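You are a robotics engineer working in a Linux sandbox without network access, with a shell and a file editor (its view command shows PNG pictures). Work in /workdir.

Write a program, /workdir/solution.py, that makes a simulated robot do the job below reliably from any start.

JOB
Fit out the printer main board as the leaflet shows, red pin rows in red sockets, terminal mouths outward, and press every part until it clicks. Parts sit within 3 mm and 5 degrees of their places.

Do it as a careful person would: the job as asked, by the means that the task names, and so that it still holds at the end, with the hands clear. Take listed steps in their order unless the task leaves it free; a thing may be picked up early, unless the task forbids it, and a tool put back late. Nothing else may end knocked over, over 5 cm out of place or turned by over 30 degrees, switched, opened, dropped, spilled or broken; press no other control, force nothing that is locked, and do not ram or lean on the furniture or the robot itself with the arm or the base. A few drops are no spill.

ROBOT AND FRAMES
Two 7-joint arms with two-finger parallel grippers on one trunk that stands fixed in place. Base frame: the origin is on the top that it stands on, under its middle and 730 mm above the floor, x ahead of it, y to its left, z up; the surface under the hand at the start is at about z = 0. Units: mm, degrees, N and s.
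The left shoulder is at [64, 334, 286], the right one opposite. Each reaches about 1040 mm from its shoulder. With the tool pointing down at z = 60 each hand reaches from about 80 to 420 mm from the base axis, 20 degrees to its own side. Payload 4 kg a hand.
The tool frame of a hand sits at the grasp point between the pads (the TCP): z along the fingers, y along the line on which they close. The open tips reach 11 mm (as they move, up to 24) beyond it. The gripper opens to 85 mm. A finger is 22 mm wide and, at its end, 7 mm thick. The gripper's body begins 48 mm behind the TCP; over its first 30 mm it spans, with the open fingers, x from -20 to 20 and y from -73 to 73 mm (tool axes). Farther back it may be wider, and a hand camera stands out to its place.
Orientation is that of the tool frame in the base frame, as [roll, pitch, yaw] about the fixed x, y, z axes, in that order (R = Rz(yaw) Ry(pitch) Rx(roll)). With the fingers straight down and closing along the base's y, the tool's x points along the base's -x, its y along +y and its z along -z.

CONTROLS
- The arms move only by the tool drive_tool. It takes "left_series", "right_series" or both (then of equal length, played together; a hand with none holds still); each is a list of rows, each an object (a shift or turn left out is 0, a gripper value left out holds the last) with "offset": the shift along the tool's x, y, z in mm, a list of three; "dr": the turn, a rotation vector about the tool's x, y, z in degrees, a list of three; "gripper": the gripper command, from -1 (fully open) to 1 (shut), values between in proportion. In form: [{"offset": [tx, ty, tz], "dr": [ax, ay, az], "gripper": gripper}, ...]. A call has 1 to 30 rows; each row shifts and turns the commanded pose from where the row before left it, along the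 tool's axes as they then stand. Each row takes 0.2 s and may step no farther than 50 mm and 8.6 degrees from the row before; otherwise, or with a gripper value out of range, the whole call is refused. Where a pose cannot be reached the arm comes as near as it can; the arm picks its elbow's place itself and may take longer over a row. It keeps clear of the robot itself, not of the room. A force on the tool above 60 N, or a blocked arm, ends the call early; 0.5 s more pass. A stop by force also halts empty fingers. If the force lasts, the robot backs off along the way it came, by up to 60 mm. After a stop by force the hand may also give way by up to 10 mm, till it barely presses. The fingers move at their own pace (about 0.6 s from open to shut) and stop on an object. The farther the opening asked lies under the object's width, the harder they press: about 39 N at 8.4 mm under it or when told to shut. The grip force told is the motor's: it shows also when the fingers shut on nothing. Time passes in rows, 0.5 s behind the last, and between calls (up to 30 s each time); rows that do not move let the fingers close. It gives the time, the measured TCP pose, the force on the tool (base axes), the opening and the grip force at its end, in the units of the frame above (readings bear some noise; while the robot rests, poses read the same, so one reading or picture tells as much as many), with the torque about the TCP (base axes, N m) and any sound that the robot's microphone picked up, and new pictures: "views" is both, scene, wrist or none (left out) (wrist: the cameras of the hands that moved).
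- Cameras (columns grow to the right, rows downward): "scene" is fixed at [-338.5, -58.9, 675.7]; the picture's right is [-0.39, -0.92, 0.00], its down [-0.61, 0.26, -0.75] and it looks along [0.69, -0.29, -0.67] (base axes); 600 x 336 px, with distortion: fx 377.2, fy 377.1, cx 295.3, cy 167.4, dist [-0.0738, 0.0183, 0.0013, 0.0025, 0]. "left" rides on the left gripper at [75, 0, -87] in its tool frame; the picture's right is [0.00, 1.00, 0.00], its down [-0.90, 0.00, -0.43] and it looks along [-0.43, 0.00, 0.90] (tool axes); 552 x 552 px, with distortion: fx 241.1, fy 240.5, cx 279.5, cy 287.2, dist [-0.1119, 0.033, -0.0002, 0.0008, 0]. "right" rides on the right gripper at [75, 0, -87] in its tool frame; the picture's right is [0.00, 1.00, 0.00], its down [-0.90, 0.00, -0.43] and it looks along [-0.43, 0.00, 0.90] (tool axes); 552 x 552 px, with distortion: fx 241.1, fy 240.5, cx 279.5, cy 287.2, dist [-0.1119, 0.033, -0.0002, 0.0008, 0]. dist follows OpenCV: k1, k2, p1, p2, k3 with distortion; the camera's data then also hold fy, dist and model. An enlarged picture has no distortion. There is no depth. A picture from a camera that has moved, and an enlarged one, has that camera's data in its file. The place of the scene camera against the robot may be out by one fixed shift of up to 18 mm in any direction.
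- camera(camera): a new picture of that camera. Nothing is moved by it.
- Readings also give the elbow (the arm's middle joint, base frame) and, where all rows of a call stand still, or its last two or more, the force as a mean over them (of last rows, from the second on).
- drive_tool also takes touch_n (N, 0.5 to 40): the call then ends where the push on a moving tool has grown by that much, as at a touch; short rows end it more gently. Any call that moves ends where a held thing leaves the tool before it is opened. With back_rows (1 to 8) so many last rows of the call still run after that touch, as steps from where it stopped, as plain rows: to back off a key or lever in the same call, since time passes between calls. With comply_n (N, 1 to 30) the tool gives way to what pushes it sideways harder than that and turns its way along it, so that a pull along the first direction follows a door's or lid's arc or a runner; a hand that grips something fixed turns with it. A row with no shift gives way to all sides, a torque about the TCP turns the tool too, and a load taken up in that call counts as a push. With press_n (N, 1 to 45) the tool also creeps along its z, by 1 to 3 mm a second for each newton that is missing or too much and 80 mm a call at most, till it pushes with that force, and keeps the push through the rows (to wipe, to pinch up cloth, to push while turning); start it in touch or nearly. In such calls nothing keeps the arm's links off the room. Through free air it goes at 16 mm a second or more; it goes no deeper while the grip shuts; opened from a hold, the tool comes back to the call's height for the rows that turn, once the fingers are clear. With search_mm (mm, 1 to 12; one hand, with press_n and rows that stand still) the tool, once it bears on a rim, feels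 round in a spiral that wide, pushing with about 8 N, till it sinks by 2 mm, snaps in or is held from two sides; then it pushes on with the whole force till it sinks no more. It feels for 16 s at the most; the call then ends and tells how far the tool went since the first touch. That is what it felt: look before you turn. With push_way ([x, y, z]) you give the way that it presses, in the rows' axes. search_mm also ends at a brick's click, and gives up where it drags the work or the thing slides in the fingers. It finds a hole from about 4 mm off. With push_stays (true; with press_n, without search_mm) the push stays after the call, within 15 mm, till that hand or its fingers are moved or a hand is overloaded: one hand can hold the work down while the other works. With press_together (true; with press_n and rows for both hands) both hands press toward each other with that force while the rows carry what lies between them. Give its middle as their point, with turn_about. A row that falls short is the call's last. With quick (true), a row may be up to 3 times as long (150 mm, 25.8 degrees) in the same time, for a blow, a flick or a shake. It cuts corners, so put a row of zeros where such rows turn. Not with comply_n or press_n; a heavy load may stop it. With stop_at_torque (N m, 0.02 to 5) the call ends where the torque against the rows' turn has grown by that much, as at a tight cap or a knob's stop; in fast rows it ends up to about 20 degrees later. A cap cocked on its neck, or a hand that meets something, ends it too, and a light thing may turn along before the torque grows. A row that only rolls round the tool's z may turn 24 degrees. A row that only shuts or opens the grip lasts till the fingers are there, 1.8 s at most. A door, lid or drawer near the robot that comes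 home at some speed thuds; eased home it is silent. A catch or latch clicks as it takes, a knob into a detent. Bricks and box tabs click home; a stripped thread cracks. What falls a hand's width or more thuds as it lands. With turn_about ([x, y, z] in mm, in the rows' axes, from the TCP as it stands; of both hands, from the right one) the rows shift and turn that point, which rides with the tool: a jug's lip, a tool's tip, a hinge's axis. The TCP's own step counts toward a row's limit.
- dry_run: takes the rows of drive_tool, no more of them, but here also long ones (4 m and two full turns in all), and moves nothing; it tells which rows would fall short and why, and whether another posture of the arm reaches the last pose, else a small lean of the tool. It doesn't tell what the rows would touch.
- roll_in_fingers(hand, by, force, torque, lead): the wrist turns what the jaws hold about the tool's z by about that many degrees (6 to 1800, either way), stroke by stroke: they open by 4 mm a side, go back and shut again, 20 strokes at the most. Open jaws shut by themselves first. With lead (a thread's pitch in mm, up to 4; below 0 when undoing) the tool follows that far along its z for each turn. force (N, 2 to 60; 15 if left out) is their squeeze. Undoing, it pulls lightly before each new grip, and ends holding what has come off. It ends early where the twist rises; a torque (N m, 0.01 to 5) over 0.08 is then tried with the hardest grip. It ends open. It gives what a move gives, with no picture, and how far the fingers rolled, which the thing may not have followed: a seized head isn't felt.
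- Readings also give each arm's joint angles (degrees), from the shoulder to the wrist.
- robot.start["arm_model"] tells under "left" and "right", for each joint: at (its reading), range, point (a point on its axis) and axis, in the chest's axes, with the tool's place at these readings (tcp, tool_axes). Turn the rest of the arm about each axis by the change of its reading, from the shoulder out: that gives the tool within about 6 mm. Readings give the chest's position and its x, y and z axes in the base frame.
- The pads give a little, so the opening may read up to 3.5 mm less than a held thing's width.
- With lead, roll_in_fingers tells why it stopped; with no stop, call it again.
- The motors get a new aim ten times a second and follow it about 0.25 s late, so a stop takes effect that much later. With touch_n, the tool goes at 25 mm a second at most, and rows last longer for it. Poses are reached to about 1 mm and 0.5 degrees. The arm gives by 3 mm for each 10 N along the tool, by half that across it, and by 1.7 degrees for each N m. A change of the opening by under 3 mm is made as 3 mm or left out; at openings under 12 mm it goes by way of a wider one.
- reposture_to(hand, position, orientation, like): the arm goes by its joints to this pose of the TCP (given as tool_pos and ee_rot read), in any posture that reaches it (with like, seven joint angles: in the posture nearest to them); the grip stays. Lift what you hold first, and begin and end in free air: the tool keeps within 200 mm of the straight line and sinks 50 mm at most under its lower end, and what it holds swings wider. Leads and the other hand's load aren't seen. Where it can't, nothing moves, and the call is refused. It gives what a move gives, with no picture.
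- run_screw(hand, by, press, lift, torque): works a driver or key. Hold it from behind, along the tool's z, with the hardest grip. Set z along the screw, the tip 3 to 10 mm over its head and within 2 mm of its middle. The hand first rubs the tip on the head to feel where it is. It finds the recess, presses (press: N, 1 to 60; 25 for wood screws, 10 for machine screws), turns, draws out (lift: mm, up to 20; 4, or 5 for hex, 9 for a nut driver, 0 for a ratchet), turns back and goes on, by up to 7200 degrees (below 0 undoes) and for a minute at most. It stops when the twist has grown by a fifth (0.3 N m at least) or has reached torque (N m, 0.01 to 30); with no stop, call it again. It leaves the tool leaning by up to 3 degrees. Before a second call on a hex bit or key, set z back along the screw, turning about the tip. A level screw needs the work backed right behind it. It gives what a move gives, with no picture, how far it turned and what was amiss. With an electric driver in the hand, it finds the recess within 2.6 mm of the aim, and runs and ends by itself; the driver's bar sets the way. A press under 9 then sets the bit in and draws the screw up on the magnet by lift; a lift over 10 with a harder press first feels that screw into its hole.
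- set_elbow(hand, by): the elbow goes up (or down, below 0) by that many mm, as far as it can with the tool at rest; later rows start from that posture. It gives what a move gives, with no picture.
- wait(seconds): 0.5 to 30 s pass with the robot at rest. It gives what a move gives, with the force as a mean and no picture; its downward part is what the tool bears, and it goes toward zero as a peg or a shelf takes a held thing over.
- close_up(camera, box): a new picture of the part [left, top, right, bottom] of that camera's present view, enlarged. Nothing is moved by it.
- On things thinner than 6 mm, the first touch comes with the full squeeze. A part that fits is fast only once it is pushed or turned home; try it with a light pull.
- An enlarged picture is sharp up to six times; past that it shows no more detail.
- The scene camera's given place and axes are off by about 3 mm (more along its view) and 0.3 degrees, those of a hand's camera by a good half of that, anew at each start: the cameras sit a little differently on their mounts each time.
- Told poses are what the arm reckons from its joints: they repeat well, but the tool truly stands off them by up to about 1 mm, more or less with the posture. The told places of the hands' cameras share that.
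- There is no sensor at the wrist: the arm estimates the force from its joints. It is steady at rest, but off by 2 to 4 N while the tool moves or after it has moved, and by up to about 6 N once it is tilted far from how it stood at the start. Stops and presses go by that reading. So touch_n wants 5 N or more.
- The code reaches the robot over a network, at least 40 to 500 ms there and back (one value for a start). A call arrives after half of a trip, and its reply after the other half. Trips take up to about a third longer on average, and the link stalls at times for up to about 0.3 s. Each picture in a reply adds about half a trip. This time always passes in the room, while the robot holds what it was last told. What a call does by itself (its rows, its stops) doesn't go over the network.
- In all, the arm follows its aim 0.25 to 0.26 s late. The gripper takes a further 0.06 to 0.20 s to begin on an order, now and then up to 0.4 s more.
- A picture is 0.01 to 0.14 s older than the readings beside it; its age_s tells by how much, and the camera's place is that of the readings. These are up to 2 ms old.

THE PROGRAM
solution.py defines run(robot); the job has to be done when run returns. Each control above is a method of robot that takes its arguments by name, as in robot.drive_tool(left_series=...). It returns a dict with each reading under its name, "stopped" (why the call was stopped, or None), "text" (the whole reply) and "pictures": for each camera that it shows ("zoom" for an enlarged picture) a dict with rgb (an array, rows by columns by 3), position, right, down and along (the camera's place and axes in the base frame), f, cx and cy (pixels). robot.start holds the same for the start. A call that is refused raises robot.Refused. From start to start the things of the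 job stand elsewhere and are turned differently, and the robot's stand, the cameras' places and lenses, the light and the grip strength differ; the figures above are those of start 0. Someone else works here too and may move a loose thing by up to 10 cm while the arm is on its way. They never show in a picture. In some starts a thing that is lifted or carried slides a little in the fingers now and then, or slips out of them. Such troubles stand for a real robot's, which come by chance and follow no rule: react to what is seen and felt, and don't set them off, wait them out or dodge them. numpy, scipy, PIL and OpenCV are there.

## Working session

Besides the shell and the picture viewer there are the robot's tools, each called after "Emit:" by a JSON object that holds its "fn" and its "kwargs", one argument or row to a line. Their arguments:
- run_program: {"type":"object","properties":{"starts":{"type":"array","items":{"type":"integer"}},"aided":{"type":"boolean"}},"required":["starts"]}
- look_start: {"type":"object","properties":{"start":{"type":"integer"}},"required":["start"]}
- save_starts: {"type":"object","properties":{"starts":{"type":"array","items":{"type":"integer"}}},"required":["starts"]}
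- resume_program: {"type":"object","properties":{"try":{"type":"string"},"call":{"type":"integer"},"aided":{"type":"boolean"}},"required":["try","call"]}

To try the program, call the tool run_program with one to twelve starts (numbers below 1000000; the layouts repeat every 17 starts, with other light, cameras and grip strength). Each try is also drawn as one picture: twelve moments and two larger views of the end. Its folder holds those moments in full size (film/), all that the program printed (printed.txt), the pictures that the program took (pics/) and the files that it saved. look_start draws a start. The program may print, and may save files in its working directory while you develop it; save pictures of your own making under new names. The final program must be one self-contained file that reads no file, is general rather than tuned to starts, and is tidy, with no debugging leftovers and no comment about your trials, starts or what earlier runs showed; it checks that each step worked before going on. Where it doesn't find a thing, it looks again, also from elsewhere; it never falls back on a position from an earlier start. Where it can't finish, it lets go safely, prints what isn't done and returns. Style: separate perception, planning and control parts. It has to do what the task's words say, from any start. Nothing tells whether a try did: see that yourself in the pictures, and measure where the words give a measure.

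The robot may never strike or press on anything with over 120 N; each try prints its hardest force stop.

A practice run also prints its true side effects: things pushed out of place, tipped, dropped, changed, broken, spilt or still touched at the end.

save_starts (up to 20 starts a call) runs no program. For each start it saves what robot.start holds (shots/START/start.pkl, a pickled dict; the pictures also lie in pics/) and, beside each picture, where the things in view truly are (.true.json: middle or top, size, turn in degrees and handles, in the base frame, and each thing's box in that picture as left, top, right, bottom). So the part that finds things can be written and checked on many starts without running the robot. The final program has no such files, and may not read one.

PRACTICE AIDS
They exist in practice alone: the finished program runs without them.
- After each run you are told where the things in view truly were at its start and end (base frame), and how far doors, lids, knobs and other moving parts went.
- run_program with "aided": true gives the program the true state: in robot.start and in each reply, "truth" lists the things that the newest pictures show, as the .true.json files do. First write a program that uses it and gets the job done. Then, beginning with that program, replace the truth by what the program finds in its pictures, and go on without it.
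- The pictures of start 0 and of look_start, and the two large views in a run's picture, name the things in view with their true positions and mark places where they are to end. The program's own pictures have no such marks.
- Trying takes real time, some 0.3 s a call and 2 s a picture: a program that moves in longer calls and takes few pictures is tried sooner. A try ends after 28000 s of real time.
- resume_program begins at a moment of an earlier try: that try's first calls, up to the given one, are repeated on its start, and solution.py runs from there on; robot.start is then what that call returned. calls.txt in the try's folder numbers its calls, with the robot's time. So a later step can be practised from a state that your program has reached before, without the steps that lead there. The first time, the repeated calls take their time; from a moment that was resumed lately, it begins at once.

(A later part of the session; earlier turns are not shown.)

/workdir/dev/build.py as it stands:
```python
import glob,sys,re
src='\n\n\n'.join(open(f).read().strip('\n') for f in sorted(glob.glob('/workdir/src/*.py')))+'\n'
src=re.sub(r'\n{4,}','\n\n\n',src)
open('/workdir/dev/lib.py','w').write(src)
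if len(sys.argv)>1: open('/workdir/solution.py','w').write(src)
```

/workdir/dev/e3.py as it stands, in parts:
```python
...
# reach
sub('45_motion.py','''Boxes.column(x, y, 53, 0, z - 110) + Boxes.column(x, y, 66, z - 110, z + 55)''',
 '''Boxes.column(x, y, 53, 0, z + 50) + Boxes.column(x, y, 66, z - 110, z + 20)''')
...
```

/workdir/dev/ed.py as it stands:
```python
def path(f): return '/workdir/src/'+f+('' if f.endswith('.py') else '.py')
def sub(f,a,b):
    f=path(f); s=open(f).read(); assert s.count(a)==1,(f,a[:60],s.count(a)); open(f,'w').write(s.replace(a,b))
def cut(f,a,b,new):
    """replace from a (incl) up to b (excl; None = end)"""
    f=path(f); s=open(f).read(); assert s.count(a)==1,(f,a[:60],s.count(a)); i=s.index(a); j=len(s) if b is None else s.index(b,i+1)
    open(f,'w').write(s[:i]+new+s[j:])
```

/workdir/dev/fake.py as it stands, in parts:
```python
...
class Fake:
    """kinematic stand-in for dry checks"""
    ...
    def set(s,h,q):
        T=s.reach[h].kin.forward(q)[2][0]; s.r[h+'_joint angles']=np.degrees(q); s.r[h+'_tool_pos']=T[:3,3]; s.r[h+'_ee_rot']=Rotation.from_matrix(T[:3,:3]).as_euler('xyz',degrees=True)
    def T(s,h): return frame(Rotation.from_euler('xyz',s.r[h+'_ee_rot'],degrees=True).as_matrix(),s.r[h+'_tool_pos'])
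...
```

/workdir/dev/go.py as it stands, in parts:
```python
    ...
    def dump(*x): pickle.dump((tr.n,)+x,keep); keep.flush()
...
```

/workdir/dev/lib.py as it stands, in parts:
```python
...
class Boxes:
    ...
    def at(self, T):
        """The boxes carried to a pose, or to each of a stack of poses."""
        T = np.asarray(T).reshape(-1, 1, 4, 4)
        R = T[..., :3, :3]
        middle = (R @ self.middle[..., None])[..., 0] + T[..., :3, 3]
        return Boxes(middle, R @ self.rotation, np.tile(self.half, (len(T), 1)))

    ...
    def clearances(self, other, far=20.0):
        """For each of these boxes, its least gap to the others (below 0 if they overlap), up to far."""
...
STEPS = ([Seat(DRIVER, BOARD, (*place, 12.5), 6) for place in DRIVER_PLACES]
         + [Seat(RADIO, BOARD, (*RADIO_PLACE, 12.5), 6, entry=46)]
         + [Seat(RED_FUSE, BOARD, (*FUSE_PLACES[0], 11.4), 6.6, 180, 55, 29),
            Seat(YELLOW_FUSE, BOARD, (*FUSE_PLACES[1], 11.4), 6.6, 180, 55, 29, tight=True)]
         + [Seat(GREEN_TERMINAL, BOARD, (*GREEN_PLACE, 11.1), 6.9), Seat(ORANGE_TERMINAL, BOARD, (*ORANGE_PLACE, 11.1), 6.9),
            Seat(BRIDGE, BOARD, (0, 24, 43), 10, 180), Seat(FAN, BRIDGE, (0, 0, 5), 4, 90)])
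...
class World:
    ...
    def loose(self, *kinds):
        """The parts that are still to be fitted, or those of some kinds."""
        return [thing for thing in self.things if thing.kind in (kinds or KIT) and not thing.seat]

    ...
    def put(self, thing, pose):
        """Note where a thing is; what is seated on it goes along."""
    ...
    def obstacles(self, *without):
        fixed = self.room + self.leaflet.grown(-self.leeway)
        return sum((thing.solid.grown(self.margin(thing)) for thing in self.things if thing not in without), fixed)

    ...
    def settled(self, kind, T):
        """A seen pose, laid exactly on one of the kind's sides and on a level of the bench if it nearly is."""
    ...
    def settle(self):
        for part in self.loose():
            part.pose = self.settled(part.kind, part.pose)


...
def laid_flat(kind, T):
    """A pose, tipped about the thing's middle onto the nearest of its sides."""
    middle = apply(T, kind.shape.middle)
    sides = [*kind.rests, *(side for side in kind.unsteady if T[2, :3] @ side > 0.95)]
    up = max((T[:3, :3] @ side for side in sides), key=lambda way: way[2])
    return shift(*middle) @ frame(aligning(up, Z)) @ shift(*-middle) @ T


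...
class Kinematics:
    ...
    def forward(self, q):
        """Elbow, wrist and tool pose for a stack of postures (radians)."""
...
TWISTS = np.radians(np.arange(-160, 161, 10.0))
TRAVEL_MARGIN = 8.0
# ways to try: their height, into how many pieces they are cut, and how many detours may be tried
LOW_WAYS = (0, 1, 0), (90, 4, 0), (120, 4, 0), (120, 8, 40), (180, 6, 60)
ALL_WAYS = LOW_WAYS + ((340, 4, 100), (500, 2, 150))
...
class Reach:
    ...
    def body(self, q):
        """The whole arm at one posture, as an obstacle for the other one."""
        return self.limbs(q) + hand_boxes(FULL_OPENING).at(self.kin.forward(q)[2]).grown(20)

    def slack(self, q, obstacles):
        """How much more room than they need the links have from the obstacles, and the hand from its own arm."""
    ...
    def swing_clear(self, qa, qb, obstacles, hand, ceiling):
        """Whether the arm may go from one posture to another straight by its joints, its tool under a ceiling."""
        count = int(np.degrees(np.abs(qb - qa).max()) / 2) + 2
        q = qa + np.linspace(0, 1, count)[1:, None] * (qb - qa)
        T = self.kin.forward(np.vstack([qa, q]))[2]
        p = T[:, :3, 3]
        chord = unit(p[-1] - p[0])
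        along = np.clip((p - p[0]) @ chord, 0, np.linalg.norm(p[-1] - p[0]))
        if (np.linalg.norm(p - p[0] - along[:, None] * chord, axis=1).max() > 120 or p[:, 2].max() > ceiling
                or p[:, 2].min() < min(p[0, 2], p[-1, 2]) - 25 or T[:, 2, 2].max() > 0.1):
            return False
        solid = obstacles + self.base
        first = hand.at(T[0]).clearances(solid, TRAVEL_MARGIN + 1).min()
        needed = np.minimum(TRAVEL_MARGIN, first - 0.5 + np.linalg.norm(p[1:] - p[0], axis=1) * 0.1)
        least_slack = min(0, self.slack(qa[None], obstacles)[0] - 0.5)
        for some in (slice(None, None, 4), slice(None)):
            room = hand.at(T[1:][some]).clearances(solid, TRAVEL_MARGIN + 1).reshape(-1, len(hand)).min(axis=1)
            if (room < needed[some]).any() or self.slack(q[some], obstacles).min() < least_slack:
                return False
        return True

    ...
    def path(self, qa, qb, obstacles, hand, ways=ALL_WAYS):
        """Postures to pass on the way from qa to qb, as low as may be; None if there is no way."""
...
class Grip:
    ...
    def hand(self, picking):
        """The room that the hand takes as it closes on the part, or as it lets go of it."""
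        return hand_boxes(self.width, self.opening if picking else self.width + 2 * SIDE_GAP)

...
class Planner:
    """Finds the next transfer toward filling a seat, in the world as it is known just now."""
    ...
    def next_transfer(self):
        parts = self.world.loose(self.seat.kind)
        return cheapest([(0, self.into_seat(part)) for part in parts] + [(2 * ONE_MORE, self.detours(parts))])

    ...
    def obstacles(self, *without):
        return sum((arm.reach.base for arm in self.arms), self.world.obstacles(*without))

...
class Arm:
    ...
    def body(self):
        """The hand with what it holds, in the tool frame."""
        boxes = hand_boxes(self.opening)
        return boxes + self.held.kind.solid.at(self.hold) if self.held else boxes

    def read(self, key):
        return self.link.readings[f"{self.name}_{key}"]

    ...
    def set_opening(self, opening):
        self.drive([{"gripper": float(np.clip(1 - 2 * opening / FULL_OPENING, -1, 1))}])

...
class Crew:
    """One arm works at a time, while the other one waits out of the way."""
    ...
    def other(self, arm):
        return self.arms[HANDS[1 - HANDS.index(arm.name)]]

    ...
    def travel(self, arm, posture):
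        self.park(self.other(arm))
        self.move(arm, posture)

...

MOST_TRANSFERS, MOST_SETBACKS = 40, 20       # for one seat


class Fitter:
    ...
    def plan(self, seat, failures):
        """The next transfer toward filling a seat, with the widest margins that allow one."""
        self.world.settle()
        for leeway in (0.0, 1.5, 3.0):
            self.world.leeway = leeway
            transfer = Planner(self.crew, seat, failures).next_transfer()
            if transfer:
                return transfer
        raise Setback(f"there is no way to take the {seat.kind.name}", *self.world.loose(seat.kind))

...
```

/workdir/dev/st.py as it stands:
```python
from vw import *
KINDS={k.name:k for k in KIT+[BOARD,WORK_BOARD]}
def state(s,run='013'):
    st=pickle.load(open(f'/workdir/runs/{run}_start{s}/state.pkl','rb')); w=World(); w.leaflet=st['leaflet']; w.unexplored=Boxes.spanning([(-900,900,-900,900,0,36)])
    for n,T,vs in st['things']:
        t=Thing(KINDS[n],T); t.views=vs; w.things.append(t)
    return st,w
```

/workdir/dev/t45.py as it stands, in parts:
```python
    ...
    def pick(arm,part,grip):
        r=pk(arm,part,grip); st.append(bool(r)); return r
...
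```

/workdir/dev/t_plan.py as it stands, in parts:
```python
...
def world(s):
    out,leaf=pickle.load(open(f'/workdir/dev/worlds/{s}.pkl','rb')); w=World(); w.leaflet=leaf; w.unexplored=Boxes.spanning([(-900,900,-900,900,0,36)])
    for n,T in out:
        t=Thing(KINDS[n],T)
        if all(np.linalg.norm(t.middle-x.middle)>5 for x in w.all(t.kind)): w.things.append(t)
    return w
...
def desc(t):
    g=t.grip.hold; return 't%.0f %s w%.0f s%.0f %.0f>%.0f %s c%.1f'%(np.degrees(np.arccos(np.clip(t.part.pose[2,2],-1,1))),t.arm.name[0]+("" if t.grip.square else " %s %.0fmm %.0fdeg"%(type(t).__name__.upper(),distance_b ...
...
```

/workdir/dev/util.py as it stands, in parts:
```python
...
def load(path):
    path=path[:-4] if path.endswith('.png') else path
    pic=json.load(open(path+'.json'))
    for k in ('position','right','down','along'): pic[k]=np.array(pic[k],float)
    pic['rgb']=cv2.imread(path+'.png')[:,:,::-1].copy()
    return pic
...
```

```bash
cd /workdir/dev; cp -r ../src src_bak13; cat > e18.py <<'E'
from ed import *
sub('45_motion','TRAVEL_MARGIN = 8.0\n','TRAVEL_MARGIN = 8.0\nSWAY = 14.0             # by which the hand may stray from its way while the joints are at full speed\n')
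cut('45_motion','        count = int(np.degrees(np.abs(qb - qa).max()) / 2) + 2','        T = self.kin.forward(np.vstack([qa, q]))[2]','''        span = np.degrees(np.abs(qb - qa).max())
        shares = np.linspace(0, 1, int(span / 2) + 2)[1:]
        q = qa + shares[:, None] * (qb - qa)
''')
sub('45_motion','''np.linalg.norm(p[1:] - p[0], axis=1) * 0.1)
''','''np.linalg.norm(p[1:] - p[0], axis=1) * 0.1)
        needed += SWAY * np.minimum(span * np.minimum(shares, 1 - shares) / 20, 1)
''')
sub('45_motion','room = hand.at(T[1:][some]).clearances(solid, TRAVEL_MARGIN + 1)','room = hand.at(T[1:][some]).clearances(solid, needed.max() + 1)')
E
python3 e18.py && python3 build.py && cat > t91.py <<'E'
from t_plan import *
import lib
def run(s):
    w=world(s); c=Crew(Fake(s),w); rows=[]; t00=time.time()
    for a in c.arms.values(): c.link.robot.set(a.name,c.parked[a.name]); c.link.readings.update(c.link.robot.r)
    tops=[]; sw=0; fails=0; n=0; tp=0; cost=0
    for seat in STEPS:
        if not w.loose(seat.kind): continue
        for k in range(8):
            t=Planner(c,seat).next_transfer()
            if not t: print(s,'NONE',seat.kind.name); break
            n+=1; a=t.arm; cost+=t.cost; n0=c.link.robot.n; t0=time.time()
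            a.set_opening(t.grip.opening)
            try: c.travel(a,t.pick.posture)
            except Setback as e: fails+=1; print(s,seat.kind.name,e)
            tp=max(tp,time.time()-t0)
            sw+=c.link.robot.n-n0+len(t.way or [])
            if t.way: tops.append(a.reach.kin.forward(np.array(t.way))[2][:,2,3].max())
            c.link.robot.set(a.name,t.put.posture); c.link.readings.update(c.link.robot.r)
            if t.seat is seat: t.part.pose=t.goal; t.part.seat=seat; break
            t.part.pose=t.goal if t.seat else w.settled(t.part.kind,laid_flat(t.part.kind,t.goal))
    print('S',lib.SWAY,s,'transfers',n,'cost %.0f'%cost,'swings',sw,'fails',fails,'top mean %.0f max %.0f'%(np.mean(tops),max(tops)),'time %.0f worst travel %.1f'%(time.time()-t00,tp),flush=True)
lib.SWAY=float(sys.argv[1])
for s in sys.argv[2:]: run(int(s))
E
export OMP_NUM_THREADS=1; (timeout 560 python3 t91.py 0 0 1 2 3 4 5 6 7 8 > a.txt 2>&1 &) ; timeout 560 python3 t91.py 14 0 1 2 3 4 5 6 7 8 > b.txt 2>&1; cat a.txt b.txt
```

```text
S 0.0 0 transfers 21 cost 229 swings 102 fails 0 top mean 108 max 134 time 35 worst travel 1.5
S 0.0 1 transfers 25 cost 305 swings 126 fails 0 top mean 106 max 120 time 31 worst travel 2.4
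S 0.0 2 transfers 25 cost 340 swings 137 fails 0 top mean 111 max 144 time 38 worst travel 0.7
S 0.0 3 transfers 24 cost 301 swings 118 fails 0 top mean 103 max 120 time 22 worst travel 1.0
S 0.0 4 transfers 24 cost 350 swings 121 fails 0 top mean 107 max 165 time 40 worst travel 1.9
S 0.0 5 transfers 22 cost 252 swings 112 fails 0 top mean 110 max 142 time 35 worst travel 1.7
S 0.0 6 transfers 20 cost 214 swings 101 fails 0 top mean 110 max 181 time 30 worst travel 2.4
S 0.0 7 transfers 21 cost 236 swings 120 fails 0 top mean 104 max 130 time 38 worst travel 1.8
S 0.0 8 transfers 24 cost 273 swings 136 fails 0 top mean 103 max 120 time 43 worst travel 3.4
S 14.0 0 transfers 21 cost 229 swings 143 fails 0 top mean 116 max 125 time 33 worst travel 1.0
S 14.0 1 transfers 25 cost 305 swings 160 fails 0 top mean 115 max 133 time 28 worst travel 1.2
S 14.0 2 transfers 25 cost 340 swings 181 fails 0 top mean 117 max 135 time 38 worst travel 0.9
S 14.0 3 transfers 24 cost 301 swings 145 fails 0 top mean 114 max 136 time 24 worst travel 1.0
S 14.0 4 transfers 24 cost 350 swings 163 fails 0 top mean 117 max 156 time 45 worst travel 2.1
S 14.0 5 transfers 22 cost 252 swings 142 fails 0 top mean 122 max 180 time 39 worst travel 1.6
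S 14.0 6 transfers 20 cost 214 swings 143 fails 0 top mean 114 max 129 time 32 worst travel 2.8
S 14.0 7 transfers 21 cost 236 swings 145 fails 0 top mean 117 max 139 time 37 worst travel 1.9
S 14.0 8 transfers 24 cost 273 swings 177 fails 0 top mean 114 max 132 time 44 worst travel 3.1
```

```bash
cd /workdir/dev; cat > e19.py <<'E'
from ed import *
sub('90_job','''        """The next transfer toward filling a seat, with the widest margins that allow one."""
        self.world.settle()
        for leeway in (0.0, 1.5, 3.0):
''','''        """The next transfer toward filling a seat, with the widest margins that allow one; narrower ones if sliding keeps failing."""
        self.world.settle()
        vain_slides = sum(isinstance(failure, (Sweep, Drag)) for failure in failures)
        for leeway in LEEWAYS[min(vain_slides // 4, len(LEEWAYS) - 1):]:
''')
sub('90_job','MOST_TRANSFERS, MOST_SETBACKS = 40, 20       # for one seat\n','MOST_TRANSFERS, MOST_SETBACKS = 40, 20       # for one seat\nLEEWAYS = 0.0, 1.5, 3.0\n')
E
python3 e19.py && python3 build.py; export OMP_NUM_THREADS=1; (timeout 560 python3 t91.py 14 9 10 11 12 > a.txt 2>&1 &) ; timeout 560 python3 t91.py 14 13 14 15 16 > b.txt 2>&1; sleep 20; cat a.txt b.txt
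```

```text
S 14.0 9 transfers 26 cost 335 swings 172 fails 0 top mean 111 max 139 time 48 worst travel 1.0
10 orange terminal no free way for the right arm
S 14.0 10 transfers 25 cost 284 swings 165 fails 1 top mean 118 max 173 time 101 worst travel 11.6
S 14.0 11 transfers 25 cost 356 swings 170 fails 0 top mean 121 max 180 time 46 worst travel 1.4
S 14.0 13 transfers 23 cost 312 swings 161 fails 0 top mean 111 max 151 time 52 worst travel 2.3
S 14.0 14 transfers 22 cost 259 swings 149 fails 0 top mean 115 max 138 time 41 worst travel 2.1
S 14.0 15 transfers 25 cost 407 swings 186 fails 0 top mean 116 max 140 time 51 worst travel 2.3
S 14.0 16 transfers 25 cost 366 swings 168 fails 0 top mean 113 max 141 time 57 worst travel 3.2
```

```bash
cd /workdir/dev; cat a.txt; export OMP_NUM_THREADS=1; cat > t92.py <<'E'
import re
src=open('t91.py').read().replace("except Setback as e: fails+=1; print(s,seat.kind.name,e)","except Setback as e: fails+=1; print(s,seat.kind.name,e,desc(t)); pickle.dump((s,a.name,a.posture,t.pick.posture,c.world.obstacles()+c.world.unexplored+c.other(a).reach.body(c.other(a).posture),a.body(),c.parked[a.name]),open('nofree.pkl','wb'))")
exec(src)
E
(timeout 560 python3 t91.py 0 10 12 > a.txt 2>&1 &) ; timeout 560 python3 t92.py 14 10; sleep 5; cat a.txt
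```

```text
S 14.0 9 transfers 26 cost 335 swings 172 fails 0 top mean 111 max 139 time 48 worst travel 1.0
10 orange terminal no free way for the right arm
S 14.0 10 transfers 25 cost 284 swings 165 fails 1 top mean 118 max 173 time 101 worst travel 11.6
S 14.0 11 transfers 25 cost 356 swings 170 fails 0 top mean 121 max 180 time 46 worst travel 1.4
10 orange terminal no free way for the right arm t90 r w14 s38 -52>38 [220  40] c10.8
S 14.0 10 transfers 25 cost 284 swings 165 fails 1 top mean 118 max 173 time 107 worst travel 8.7
10 orange terminal no free way for the right arm
S 0.0 10 transfers 25 cost 283 swings 123 fails 1 top mean 107 max 133 time 69 worst travel 10.2
S 0.0 12 transfers 23 cost 269 swings 119 fails 0 top mean 107 max 131 time 38 worst travel 1.7
S 14.0 12 transfers 23 cost 269 swings 172 fails 0 top mean 116 max 135 time 45 worst travel 1.1
```

```bash
cd /workdir/dev; export OMP_NUM_THREADS=1; cat > t93.py <<'E'
from t_plan import *
import lib
np.set_printoptions(precision=1,suppress=True,linewidth=200)
s,name,qa,qb,obs,body,park=pickle.load(open('nofree.pkl','rb'))
c=Crew(Fake(s),world(s)); R=c.arms[name].reach
for q in (qa,qb,park): T=R.kin.forward(q)[2][0]; print(np.degrees(q),T[:3,3],T[:3,2],R.slack(q[None],obs),body.at(T).clearances(obs+R.base,30).min())
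for a,b,n in ((qa,park,'a-park'),(park,qb,'park-b'),(qb,park,'b-park'),(qa,qb,'a-b')):
    for k in range(3):
        t0=time.time(); w=R.path(a,b,obs,body); print(n,w and len(w),'%.1f'%(time.time()-t0))
E
python3 t93.py
```

```text
[ -55.4    9.4   10.    90.1   -1.6   80.7 -124.5] [ 230. -670.  340.] [-0. -0. -1.] [197.6] 30.0
[96.1 54.2 20.  95.2  9.6 78.8 26.9] [197.7 -59.4  84.1] [ 0.3 -0.7 -0.6] [0.3] 11.156101945973129
[ -55.4    9.4   10.    90.1   -1.6   80.7 -124.5] [ 230. -670.  340.] [ 0. -0. -1.] [197.6] 30.0
a-park 1 0.0
a-park 1 0.0
a-park 1 0.0
park-b None 4.8
park-b None 5.0
park-b None 4.9
b-park None 4.8
b-park None 4.8
b-park None 4.0
a-b None 5.2
a-b None 4.2
a-b None 3.6
```

```bash
cd /workdir; python3 dev/build.py x; python3 -m pyflakes solution.py 2>&1 | head; python3 -c "import solution" && cp -r src dev/src_bak14 && cp solution.py dev/solution_038.py; wc -l solution.py
```

```text
python3.13: No module named pyflakes
3101 solution.py
```

Emit:
{"fn": "run_program", "kwargs": {
  "starts": [2043,2044,2055,2042,2051,2053,2056,2054,2050,2052,2047,2048]
}}

```text
start 2043: the program ran to its end; ended at 1477 s after 774 calls; force stops 0; side effects: none; picture: runs/039_start2043/film.png
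truly, at the start (base frame, mm): printer main board middle [263.0, -249.0, 39.0], turned -45.0 degrees; stepper driver middle [105.0, -8.0, 11.0], turned -99.0 degrees; stepper driver middle [226.0, -107.0, 19.0], turned 160.0 degrees; stepper driver middle [201.0, -36.0, 12.0], turned 55.0 degrees; stepper driver middle [127.0, -89.0, 19.0], turned 147.0 degrees; stepper driver middle [173.0, 8.0, 9.0], turned 20.0 degrees; radio module middle [162.0, -148.0, 19.0], turned -83.0 degrees; board fuse middle [321.0, -186.0, 14.0], turned -50.0 degrees; board fuse middle [232.0, -326.0, 14.0], turned -131.0 degrees; terminal block middle [326.0, -411.0, 19.0], turned 127.0 degrees; terminal block middle [157.0, -374.0, 7.0], turned 90.0 degrees; fan bridge middle [81.0, -180.0, 26.0], turned -45.0 degrees; driver fan middle [232.0, -447.0, 7.0], turned -70.0 degrees; main board leaflet middle [467.0, -137.0, 133.0], turned -42.0 degrees; small work board middle [248.0, -247.0, 11.0], turned -45.0 degrees
truly, at the end (base frame, mm): printer main board middle [261.0, -250.0, 39.0], turned -45.0 degrees; stepper driver middle [312.0, -267.0, 36.0], turned -45.0 degrees; stepper driver middle [261.0, -216.0, 36.0], turned -45.0 degrees; stepper driver middle [244.0, -199.0, 36.0], turned -45.0 degrees; stepper driver middle [278.0, -233.0, 36.0], turned -45.0 degrees; stepper driver middle [295.0, -250.0, 36.0], turned -45.0 degrees; radio module middle [210.0, -235.0, 31.0], turned -45.0 degrees; board fuse middle [245.0, -260.0, 33.0], turned -45.0 degrees; board fuse middle [264.0, -279.0, 33.0], turned -45.0 degrees; terminal block middle [239.0, -284.0, 34.0], turned -45.0 degrees; terminal block middle [274.0, -311.0, 34.0], turned -45.0 degrees; fan bridge middle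 [278.0, -233.0, 61.0], turned -45.0 degrees; driver fan middle [278.0, -233.0, 68.0], turned 45.0 degrees; main board leaflet middle [467.0, -136.0, 133.0], turned -42.0 degrees
Setback: no free way for the right arm.
Setback: a move of the left arm ended early: stopped (left hand): the held thing left the tool.
Setback: the fan bridge does not show in the fingers as it was taken.
All parts are fitted.

start 2044: the program ran to its end; ended at 1609 s after 735 calls; force stops 0; side effects: none; picture: runs/039_start2044/film.png
truly, at the start (base frame, mm): printer main board middle [256.0, -239.0, 39.0], turned -46.0 degrees; stepper driver middle [110.0, -28.0, 19.0], turned -165.0 degrees; stepper driver middle [167.0, -50.0, 19.0], turned 5.0 degrees; stepper driver middle [159.0, 48.0, 7.0], turned 102.0 degrees; radio module middle [106.0, -96.0, 19.0], turned -117.0 degrees; board fuse middle [406.0, -305.0, 14.0], turned -63.0 degrees; board fuse middle [339.0, -319.0, 14.0], turned 60.0 degrees; terminal block middle [250.0, -350.0, 19.0], turned -146.0 degrees; terminal block middle [371.0, -248.0, 19.0], turned -117.0 degrees; fan bridge middle [76.0, -168.0, 26.0], turned -46.0 degrees; driver fan middle [260.0, -435.0, 15.0], turned -32.0 degrees; main board leaflet middle [437.0, -77.0, 133.0], turned -43.0 degrees; small work board middle [241.0, -238.0, 11.0], turned -46.0 degrees
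truly, at the end (base frame, mm): printer main board middle [254.0, -245.0, 39.0], turned -43.0 degrees; stepper driver middle [271.0, -227.0, 36.0], turned -43.0 degrees; stepper driver middle [253.0, -211.0, 36.0], turned -43.0 degrees; stepper driver middle [306.0, -260.0, 36.0], turned -43.0 degrees; stepper driver middle [288.0, -244.0, 36.0], turned -43.0 degrees; stepper driver middle [236.0, -195.0, 36.0], turned -43.0 degrees; radio module middle [202.0, -232.0, 31.0], turned -44.0 degrees; board fuse middle [237.0, -255.0, 33.0], turned -43.0 degrees; board fuse middle [257.0, -274.0, 33.0], turned -43.0 degrees; terminal block middle [233.0, -280.0, 34.0], turned -43.0 degrees; terminal block middle [269.0, -305.0, 34.0], turned -43.0 degrees; fan bridge middle [271.0, -227.0, 61.0], turned 137.0 degrees; driver fan middle [271.0, -227.0, 68.0], turned -43.0 degrees; main board leaflet middle [437.0, -77.0, 133.0], turned -43.0 degrees
All parts are fitted.

start 2055: the program ran to its end; ended at 1641 s after 657 calls; force stops 0; side effects: none; picture: runs/039_start2055/film.png
truly, at the start (base frame, mm): printer main board middle [263.0, -249.0, 39.0], turned -45.0 degrees; stepper driver middle [111.0, -40.0, 19.0], turned -4.0 degrees; stepper driver middle [159.0, 20.0, 7.0], turned 13.0 degrees; stepper driver middle [275.0, -112.0, 11.0], turned 44.0 degrees; stepper driver middle [174.0, -104.0, 19.0], turned 37.0 degrees; stepper driver middle [86.0, -87.0, 19.0], turned -55.0 degrees; radio module middle [173.0, -41.0, 19.0], turned 116.0 degrees; board fuse middle [401.0, -226.0, 2.0], turned 20.0 degrees; board fuse middle [366.0, -372.0, 14.0], turned 20.0 degrees; terminal block middle [341.0, -200.0, 19.0], turned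 104.0 degrees; terminal block middle [217.0, -434.0, 7.0], turned -83.0 degrees; fan bridge middle [81.0, -180.0, 26.0], turned -45.0 degrees; driver fan middle [280.0, -482.0, 7.0], turned 18.0 degrees; main board leaflet middle [510.0, -177.0, 133.0], turned -46.0 degrees
truly, at the end (base frame, mm): printer main board middle [264.0, -250.0, 39.0], turned -45.0 degrees; stepper driver middle [264.0, -216.0, 36.0], turned -45.0 degrees; stepper driver middle [297.0, -250.0, 36.0], turned -45.0 degrees; stepper driver middle [281.0, -233.0, 36.0], turned -45.0 degrees; stepper driver middle [247.0, -199.0, 36.0], turned -45.0 degrees; stepper driver middle [34.0, -64.0, 7.0], turned -28.0 degrees; radio module middle [173.0, -41.0, 19.0], turned 116.0 degrees; board fuse middle [401.0, -226.0, 2.0], turned 20.0 degrees; board fuse middle [366.0, -372.0, 14.0], turned 20.0 degrees; terminal block middle [341.0, -200.0, 19.0], turned 104.0 degrees; terminal block middle [217.0, -434.0, 7.0], turned -83.0 degrees; fan bridge middle [81.0, -180.0, 26.0], turned -45.0 degrees; driver fan middle [280.0, -482.0, 7.0], turned 18.0 degrees
Setback: a move of the left arm ended early: stopped (left hand): the held thing left the tool.
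Setback: a move of the left arm ended early: stopped (left hand): the held thing left the tool.
Setback: there is no way to take the stepper driver.
Setback: there is no way to take the stepper driver.
Setback: there is no way to take the stepper driver.
Setback: there is no way to take the stepper driver.
Setback: there is no way to take the stepper driver.
Setback: there is no way to take the stepper driver.
Setback: there is no way to take the stepper driver.
Setback: there is no way to take the stepper driver.
Setback: there is no way to take the stepper driver.
Setback: there is no way to take the stepper driver.
Setback: there is no way to take the stepper driver.
Setback: there is no way to take the stepper driver.
Setback: there is no way to take the stepper driver.
Setback: there is no way to take the stepper driver.
Setback: there is no way to take the stepper driver.
Setback: there is no way to take the stepper driver.
Setback: there is no way to take the stepper driver.
Setback: there is no way to take the stepper driver.
Setback: there is no way to take the stepper driver.
Setback: there is no way to take the stepper driver.
Not fitted: stepper driver, radio module, red fuse, yellow fuse, green terminal, orange terminal, fan bridge, fan.

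start 2042: the program ran to its end; ended at 1668 s after 753 calls; force stops 0; side effects: none; picture: runs/039_start2042/film.png
truly, at the start (base frame, mm): printer main board middle [263.0, -249.0, 39.0], turned -45.0 degrees; stepper driver middle [156.0, -158.0, 19.0], turned -132.0 degrees; stepper driver middle [253.0, -85.0, 12.0], turned 45.0 degrees; stepper driver middle [222.0, -134.0, 19.0], turned -164.0 degrees; stepper driver middle [152.0, -77.0, 19.0], turned -147.0 degrees; stepper driver middle [174.0, -123.0, 19.0], turned -86.0 degrees; radio module middle [301.0, -151.0, 19.0], turned 123.0 degrees; board fuse middle [412.0, -314.0, 14.0], turned -123.0 degrees; board fuse middle [230.0, -418.0, 2.0], turned 38.0 degrees; terminal block middle [416.0, -233.0, 11.0], turned 153.0 degrees; terminal block middle [247.0, -381.0, 19.0], turned 76.0 degrees; fan bridge middle [81.0, -180.0, 26.0], turned -45.0 degrees; driver fan middle [150.0, -313.0, 17.0], turned 145.0 degrees; main board leaflet middle [437.0, -79.0, 133.0], turned -48.0 degrees; small work board middle [248.0, -247.0, 11.0], turned -45.0 degrees
truly, at the end (base frame, mm): printer main board middle [264.0, -252.0, 39.0], turned -45.0 degrees; stepper driver middle [298.0, -252.0, 36.0], turned -45.0 degrees; stepper driver middle [247.0, -201.0, 36.0], turned -45.0 degrees; stepper driver middle [264.0, -218.0, 36.0], turned -45.0 degrees; stepper driver middle [315.0, -269.0, 36.0], turned -45.0 degrees; stepper driver middle [281.0, -235.0, 36.0], turned -45.0 degrees; radio module middle [212.0, -236.0, 31.0], turned -45.0 degrees; board fuse middle [247.0, -261.0, 33.0], turned -45.0 degrees; board fuse middle [265.0, -280.0, 34.0], turned -45.0 degrees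; terminal block middle [241.0, -285.0, 34.0], turned -45.0 degrees; terminal block middle [276.0, -313.0, 34.0], turned -45.0 degrees; fan bridge middle [281.0, -235.0, 61.0], turned 134.0 degrees; driver fan middle [281.0, -235.0, 68.0], turned -136.0 degrees; main board leaflet middle [437.0, -79.0, 133.0], turned -48.0 degrees
Setback: the stepper driver is not home in its seat.
Setback: the stepper driver is not where it was.
All parts are fitted.

start 2051: the program ran to its end; ended at 1852 s after 867 calls; force stops 0; side effects: none; picture: runs/039_start2051/film.png
truly, at the start (base frame, mm): printer main board middle [279.0, -194.0, 39.0], turned 133.0 degrees; stepper driver middle [144.0, 36.0, 9.0], turned 67.0 degrees; stepper driver middle [137.0, -27.0, 19.0], turned -58.0 degrees; stepper driver middle [184.0, -115.0, 19.0], turned 0.0 degrees; stepper driver middle [124.0, -134.0, 19.0], turned -46.0 degrees; stepper driver middle [175.0, -45.0, 19.0], turned -124.0 degrees; radio module middle [165.0, -279.0, 19.0], turned 30.0 degrees; board fuse middle [204.0, -256.0, 14.0], turned 31.0 degrees; board fuse middle [207.0, -382.0, 2.0], turned -158.0 degrees; terminal block middle [226.0, -337.0, 19.0], turned -75.0 degrees; terminal block middle [332.0, -293.0, 19.0], turned 30.0 degrees; fan bridge middle [81.0, -180.0, 26.0], turned -45.0 degrees; driver fan middle [233.0, -439.0, 7.0], turned -176.0 degrees; main board leaflet middle [457.0, -102.0, 133.0], turned -45.0 degrees; small work board middle [247.0, -247.0, 11.0], turned -45.0 degrees
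truly, at the end (base frame, mm): printer main board middle [279.0, -198.0, 39.0], turned 132.0 degrees; stepper driver middle [277.0, -232.0, 36.0], turned 132.0 degrees; stepper driver middle [229.0, -178.0, 36.0], turned 132.0 degrees; stepper driver middle [261.0, -214.0, 36.0], turned 132.0 degrees; stepper driver middle [293.0, -250.0, 36.0], turned 132.0 degrees; stepper driver middle [245.0, -196.0, 36.0], turned 132.0 degrees; radio module middle [330.0, -216.0, 31.0], turned 132.0 degrees; board fuse middle [297.0, -189.0, 33.0], turned 132.0 degrees; board fuse middle [278.0, -169.0, 33.0], turned 132.0 degrees; terminal block middle [303.0, -165.0, 34.0], turned 132.0 degrees; terminal block middle [269.0, -137.0, 34.0], turned 132.0 degrees; fan bridge middle [261.0, -214.0, 61.0], turned -48.0 degrees; driver fan middle [261.0, -214.0, 68.0], turned 132.0 degrees; main board leaflet middle [457.0, -102.0, 133.0], turned -45.0 degrees
Setback: the stepper driver is not where it was.
Setback: a move of the left arm ended early: stopped (left hand): the held thing left the tool.
Setback: the stepper driver did not come up with the fingers.
All parts are fitted.

start 2053: the program ran to its end; ended at 1641 s after 797 calls; force stops 0; side effects: none; picture: runs/039_start2053/film.png
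truly, at the start (base frame, mm): printer main board middle [234.0, -451.0, 33.0], turned -41.0 degrees; stepper driver middle [165.0, 12.0, 11.0], turned 44.0 degrees; stepper driver middle [303.0, -151.0, 19.0], turned 64.0 degrees; stepper driver middle [178.0, -263.0, 19.0], turned -67.0 degrees; radio module middle [215.0, -92.0, 19.0], turned -78.0 degrees; board fuse middle [250.0, -308.0, 14.0], turned -102.0 degrees; board fuse middle [320.0, -243.0, 14.0], turned -39.0 degrees; terminal block middle [368.0, -256.0, 19.0], turned 2.0 degrees; terminal block middle [165.0, -344.0, 7.0], turned -177.0 degrees; fan bridge middle [85.0, -176.0, 26.0], turned -45.0 degrees; driver fan middle [293.0, -370.0, 19.0], turned -145.0 degrees; main board leaflet middle [422.0, -82.0, 133.0], turned -46.0 degrees
truly, at the end (base frame, mm): printer main board middle [201.0, -522.0, 27.0], turned -23.0 degrees; stepper driver middle [166.0, -481.0, 24.0], turned -24.0 degrees; stepper driver middle [210.0, -500.0, 24.0], turned -23.0 degrees; stepper driver middle [188.0, -491.0, 24.0], turned -23.0 degrees; radio module middle [147.0, -528.0, 19.0], turned -23.0 degrees; board fuse middle [189.0, -538.0, 21.0], turned -23.0 degrees; board fuse middle [214.0, -548.0, 21.0], turned 157.0 degrees; terminal block middle [192.0, -562.0, 22.0], turned -23.0 degrees; terminal block middle [235.0, -574.0, 22.0], turned -23.0 degrees; fan bridge middle [210.0, -500.0, 49.0], turned -23.0 degrees; driver fan middle [210.0, -500.0, 56.0], turned 157.0 degrees; main board leaflet middle [422.0, -82.0, 133.0], turned -46.0 degrees
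Setback: the main board is not where it seemed to be.
All parts are fitted.

start 2056: the program ran to its end; ended at 1921 s after 872 calls; force stops 0; side effects: none; picture: runs/039_start2056/film.png
truly, at the start (base frame, mm): printer main board middle [203.0, -421.0, 33.0], turned 134.0 degrees; stepper driver middle [178.0, -31.0, 19.0], turned -152.0 degrees; stepper driver middle [105.0, -57.0, 19.0], turned -8.0 degrees; stepper driver middle [142.0, -74.0, 19.0], turned -147.0 degrees; stepper driver middle [252.0, -126.0, 19.0], turned -35.0 degrees; stepper driver middle [139.0, 45.0, 9.0], turned 112.0 degrees; radio module middle [206.0, -177.0, 19.0], turned -122.0 degrees; board fuse middle [372.0, -324.0, 14.0], turned -54.0 degrees; board fuse middle [334.0, -239.0, 14.0], turned 125.0 degrees; terminal block middle [228.0, -281.0, 19.0], turned 39.0 degrees; terminal block middle [469.0, -299.0, 12.0], turned 32.0 degrees; fan bridge middle [81.0, -180.0, 26.0], turned -45.0 degrees; driver fan middle [302.0, -366.0, 19.0], turned -107.0 degrees; main board leaflet middle [443.0, -95.0, 133.0], turned -45.0 degrees; small work board middle [247.0, -247.0, 11.0], turned -45.0 degrees
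truly, at the end (base frame, mm): printer main board middle [206.0, -425.0, 33.0], turned 135.0 degrees; stepper driver middle [188.0, -446.0, 27.0], turned 134.0 degrees; stepper driver middle [155.0, -408.0, 27.0], turned 135.0 degrees; stepper driver middle [172.0, -425.0, 27.0], turned 135.0 degrees; stepper driver middle [206.0, -459.0, 27.0], turned 135.0 degrees; radio module middle [258.0, -440.0, 29.0], turned 135.0 degrees; board fuse middle [224.0, -415.0, 30.0], turned -45.0 degrees; board fuse middle [204.0, -396.0, 30.0], turned -45.0 degrees; terminal block middle [229.0, -391.0, 33.0], turned 135.0 degrees; terminal block middle [194.0, -364.0, 32.0], turned 135.0 degrees; fan bridge middle [187.0, -444.0, 52.0], turned -45.0 degrees; driver fan middle [186.0, -445.0, 60.0], turned -135.0 degrees; main board leaflet middle [443.0, -95.0, 133.0], turned -45.0 degrees
Setback: something is in the way to the stepper driver.
Setback: a move of the left arm ended early: stopped (left hand): the held thing left the tool.
Setback: the stepper driver does not show in the fingers as it was taken.
Setback: the stepper driver is not home in its seat.
Setback: a move of the right arm ended early: stopped (right hand): the held thing left the tool.
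All parts are fitted.

start 2054: the program ran to its end; ended at 1266 s after 660 calls; force stops 0; side effects: none; picture: runs/039_start2054/film.png
truly, at the start (base frame, mm): printer main board middle [298.0, -229.0, 39.0], turned -45.0 degrees; stepper driver middle [167.0, 35.0, 13.0], turned 135.0 degrees; stepper driver middle [189.0, -266.0, 19.0], turned 165.0 degrees; stepper driver middle [187.0, -11.0, 19.0], turned -20.0 degrees; stepper driver middle [247.0, -59.0, 19.0], turned -143.0 degrees; stepper driver middle [311.0, -72.0, 7.0], turned 46.0 degrees; radio module middle [198.0, -136.0, 19.0], turned -45.0 degrees; board fuse middle [353.0, -334.0, 14.0], turned 105.0 degrees; board fuse middle [230.0, -292.0, 14.0], turned 153.0 degrees; terminal block middle [374.0, -181.0, 19.0], turned -107.0 degrees; terminal block middle [214.0, -357.0, 7.0], turned 166.0 degrees; fan bridge middle [116.0, -160.0, 26.0], turned -45.0 degrees; driver fan middle [261.0, -393.0, 14.0], turned -76.0 degrees; main board leaflet middle [489.0, -90.0, 133.0], turned -43.0 degrees; small work board middle [282.0, -228.0, 11.0], turned -45.0 degrees
truly, at the end (base frame, mm): printer main board middle [300.0, -234.0, 39.0], turned -45.0 degrees; stepper driver middle [334.0, -234.0, 36.0], turned -45.0 degrees; stepper driver middle [317.0, -217.0, 36.0], turned -45.0 degrees; stepper driver middle [351.0, -251.0, 36.0], turned -45.0 degrees; stepper driver middle [284.0, -183.0, 36.0], turned -45.0 degrees; stepper driver middle [301.0, -200.0, 36.0], turned -45.0 degrees; radio module middle [249.0, -219.0, 31.0], turned -45.0 degrees; board fuse middle [283.0, -244.0, 33.0], turned -45.0 degrees; board fuse middle [303.0, -263.0, 33.0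], turned -45.0 degrees; terminal block middle [278.0, -267.0, 34.0], turned -46.0 degrees; terminal block middle [313.0, -294.0, 34.0], turned -46.0 degrees; fan bridge middle [317.0, -217.0, 61.0], turned -45.0 degrees; driver fan middle [317.0, -217.0, 68.0], turned 45.0 degrees; main board leaflet middle [491.0, -88.0, 133.0], turned -43.0 degrees
All parts are fitted.

start 2050: the program ran to its end; ended at 1387 s after 708 calls; force stops 0; side effects: none; picture: runs/039_start2050/film.png
truly, at the start (base frame, mm): printer main board middle [263.0, -249.0, 39.0], turned -45.0 degrees; stepper driver middle [149.0, -166.0, 19.0], turned 72.0 degrees; stepper driver middle [164.0, -274.0, 19.0], turned 14.0 degrees; stepper driver middle [250.0, -69.0, 7.0], turned -90.0 degrees; stepper driver middle [262.0, -123.0, 19.0], turned -98.0 degrees; stepper driver middle [222.0, -31.0, 7.0], turned 0.0 degrees; radio module middle [121.0, 7.0, 12.0], turned -44.0 degrees; board fuse middle [309.0, -185.0, 14.0], turned 106.0 degrees; board fuse middle [388.0, -328.0, 14.0], turned -21.0 degrees; terminal block middle [323.0, -410.0, 19.0], turned -15.0 degrees; terminal block middle [335.0, -160.0, 7.0], turned 138.0 degrees; fan bridge middle [81.0, -180.0, 26.0], turned -45.0 degrees; driver fan middle [252.0, -395.0, 19.0], turned 118.0 degrees; main board leaflet middle [425.0, -51.0, 133.0], turned -42.0 degrees; small work board middle [248.0, -247.0, 11.0], turned -45.0 degrees
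truly, at the end (base frame, mm): printer main board middle [265.0, -252.0, 39.0], turned -45.0 degrees; stepper driver middle [249.0, -201.0, 36.0], turned -45.0 degrees; stepper driver middle [266.0, -218.0, 36.0], turned -45.0 degrees; stepper driver middle [316.0, -269.0, 36.0], turned -46.0 degrees; stepper driver middle [282.0, -235.0, 36.0], turned -45.0 degrees; stepper driver middle [299.0, -252.0, 36.0], turned -45.0 degrees; radio module middle [214.0, -237.0, 31.0], turned -45.0 degrees; board fuse middle [248.0, -261.0, 33.0], turned -45.0 degrees; board fuse middle [268.0, -281.0, 33.0], turned -45.0 degrees; terminal block middle [242.0, -285.0, 34.0], turned -45.0 degrees; terminal block middle [278.0, -313.0, 34.0], turned -45.0 degrees; fan bridge middle [282.0, -235.0, 61.0], turned 134.0 degrees; driver fan middle [282.0, -235.0, 68.0], turned -135.0 degrees; main board leaflet middle [425.0, -51.0, 133.0], turned -42.0 degrees
All parts are fitted.

start 2052: the program ran to its end; ended at 1399 s after 724 calls; force stops 0; side effects: none; picture: runs/039_start2052/film.png
truly, at the start (base frame, mm): printer main board middle [263.0, -249.0, 39.0], turned -45.0 degrees; stepper driver middle [136.0, -166.0, 19.0], turned -34.0 degrees; stepper driver middle [148.0, -2.0, 19.0], turned -148.0 degrees; stepper driver middle [243.0, -52.0, 9.0], turned 27.0 degrees; stepper driver middle [131.0, -117.0, 23.0], turned -45.0 degrees; radio module middle [172.0, -71.0, 19.0], turned -168.0 degrees; board fuse middle [267.0, -464.0, 2.0], turned 97.0 degrees; board fuse middle [274.0, -385.0, 14.0], turned 95.0 degrees; terminal block middle [403.0, -271.0, 19.0], turned -60.0 degrees; terminal block middle [171.0, -302.0, 19.0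], turned -91.0 degrees; fan bridge middle [81.0, -180.0, 26.0], turned -45.0 degrees; driver fan middle [177.0, -390.0, 7.0], turned 29.0 degrees; main board leaflet middle [464.0, -85.0, 133.0], turned -42.0 degrees; small work board middle [248.0, -247.0, 11.0], turned -45.0 degrees
truly, at the end (base frame, mm): printer main board middle [262.0, -249.0, 39.0], turned -46.0 degrees; stepper driver middle [312.0, -267.0, 36.0], turned -46.0 degrees; stepper driver middle [279.0, -233.0, 36.0], turned -46.0 degrees; stepper driver middle [262.0, -216.0, 36.0], turned -46.0 degrees; stepper driver middle [295.0, -250.0, 36.0], turned -46.0 degrees; stepper driver middle [245.0, -198.0, 36.0], turned -46.0 degrees; radio module middle [210.0, -234.0, 31.0], turned -46.0 degrees; board fuse middle [244.0, -259.0, 33.0], turned -46.0 degrees; board fuse middle [263.0, -279.0, 34.0], turned -46.0 degrees; terminal block middle [238.0, -283.0, 34.0], turned -46.0 degrees; terminal block middle [273.0, -310.0, 34.0], turned -46.0 degrees; fan bridge middle [279.0, -233.0, 61.0], turned 134.0 degrees; driver fan middle [279.0, -233.0, 68.0], turned 44.0 degrees; main board leaflet middle [464.0, -85.0, 133.0], turned -42.0 degrees
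Setback: a move of the left arm ended early: stopped (left hand): the held thing left the tool.
Setback: the fingers did not close on the radio module.
All parts are fitted.

start 2047: the program ran to its end; ended at 1890 s after 954 calls; force stops 0; side effects: none; picture: runs/039_start2047/film.png
truly, at the start (base frame, mm): printer main board middle [272.0, -236.0, 39.0], turned -45.0 degrees; stepper driver middle [148.0, -138.0, 19.0], turned 54.0 degrees; stepper driver middle [93.0, -251.0, 9.0], turned -32.0 degrees; stepper driver middle [131.0, 21.0, 11.0], turned -96.0 degrees; stepper driver middle [179.0, -56.0, 19.0], turned -156.0 degrees; radio module middle [241.0, -94.0, 19.0], turned -147.0 degrees; board fuse middle [341.0, -185.0, 14.0], turned -78.0 degrees; board fuse middle [375.0, -346.0, 14.0], turned 115.0 degrees; terminal block middle [165.0, -365.0, 7.0], turned -85.0 degrees; terminal block middle [206.0, -412.0, 7.0], turned 28.0 degrees; fan bridge middle [90.0, -168.0, 26.0], turned -45.0 degrees; driver fan middle [244.0, -354.0, 19.0], turned -25.0 degrees; main board leaflet middle [435.0, -53.0, 133.0], turned -38.0 degrees; small work board middle [256.0, -234.0, 11.0], turned -45.0 degrees
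truly, at the end (base frame, mm): printer main board middle [272.0, -238.0, 39.0], turned -45.0 degrees; stepper driver middle [255.0, -187.0, 36.0], turned -45.0 degrees; stepper driver middle [272.0, -204.0, 36.0], turned -45.0 degrees; stepper driver middle [306.0, -238.0, 36.0], turned -45.0 degrees; stepper driver middle [289.0, -221.0, 36.0], turned -45.0 degrees; stepper driver middle [323.0, -255.0, 36.0], turned -45.0 degrees; radio module middle [220.0, -224.0, 31.0], turned -45.0 degrees; board fuse middle [255.0, -248.0, 33.0], turned -45.0 degrees; board fuse middle [274.0, -267.0, 33.0], turned -45.0 degrees; terminal block middle [250.0, -272.0, 34.0], turned -45.0 degrees; terminal block middle [285.0, -299.0, 34.0], turned -45.0 degrees; fan bridge middle [289.0, -221.0, 61.0], turned -45.0 degrees; driver fan middle [289.0, -221.0, 68.0], turned 45.0 degrees; main board leaflet middle [435.0, -53.0, 133.0], turned -38.0 degrees
Setback: the fingers did not close on the radio module.
Setback: the fingers did not close on the red fuse.
Setback: a move of the left arm ended early: stopped (left hand): the held thing left the tool.
Setback: the yellow fuse has missed its seat.
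Setback: the fan bridge does not show in the fingers as it was taken.
All parts are fitted.

start 2048: the program ran to its end; ended at 1864 s after 937 calls; force stops 0; side effects: none; picture: runs/039_start2048/film.png
truly, at the start (base frame, mm): printer main board middle [263.0, -249.0, 39.0], turned -45.0 degrees; stepper driver middle [189.0, -93.0, 19.0], turned -18.0 degrees; stepper driver middle [122.0, -10.0, 19.0], turned 30.0 degrees; stepper driver middle [307.0, -129.0, 11.0], turned -8.0 degrees; stepper driver middle [213.0, -131.0, 19.0], turned -147.0 degrees; radio module middle [143.0, -127.0, 19.0], turned -75.0 degrees; board fuse middle [384.0, -254.0, 14.0], turned 124.0 degrees; board fuse middle [236.0, -352.0, 14.0], turned 156.0 degrees; terminal block middle [366.0, -305.0, 19.0], turned 141.0 degrees; terminal block middle [181.0, -398.0, 7.0], turned -79.0 degrees; fan bridge middle [81.0, -180.0, 26.0], turned -45.0 degrees; driver fan middle [301.0, -399.0, 19.0], turned -7.0 degrees; main board leaflet middle [477.0, -117.0, 133.0], turned -42.0 degrees
truly, at the end (base frame, mm): printer main board middle [265.0, -250.0, 39.0], turned -45.0 degrees; stepper driver middle [265.0, -216.0, 36.0], turned -45.0 degrees; stepper driver middle [316.0, -267.0, 36.0], turned -45.0 degrees; stepper driver middle [248.0, -199.0, 36.0], turned -45.0 degrees; stepper driver middle [299.0, -250.0, 36.0], turned -45.0 degrees; stepper driver middle [282.0, -233.0, 36.0], turned -45.0 degrees; radio module middle [213.0, -236.0, 31.0], turned -45.0 degrees; board fuse middle [248.0, -260.0, 33.0], turned -45.0 degrees; board fuse middle [267.0, -280.0, 33.0], turned -45.0 degrees; terminal block middle [242.0, -284.0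, 34.0], turned -44.0 degrees; terminal block middle [278.0, -311.0, 34.0], turned -46.0 degrees; fan bridge middle [282.0, -233.0, 61.0], turned 135.0 degrees; driver fan middle [282.0, -233.0, 68.0], turned 45.0 degrees; main board leaflet middle [477.0, -117.0, 133.0], turned -42.0 degrees
Setback: a move of the left arm ended early: stopped (left hand): the held thing left the tool.
Setback: a move of the left arm ended early: stopped (left hand): the held thing left the tool.
Setback: the stepper driver is not where it was.
Setback: a move of the left arm ended early: stopped (left hand): the held thing left the tool.
Setback: the radio module is not where it was.
All parts are fitted.
```

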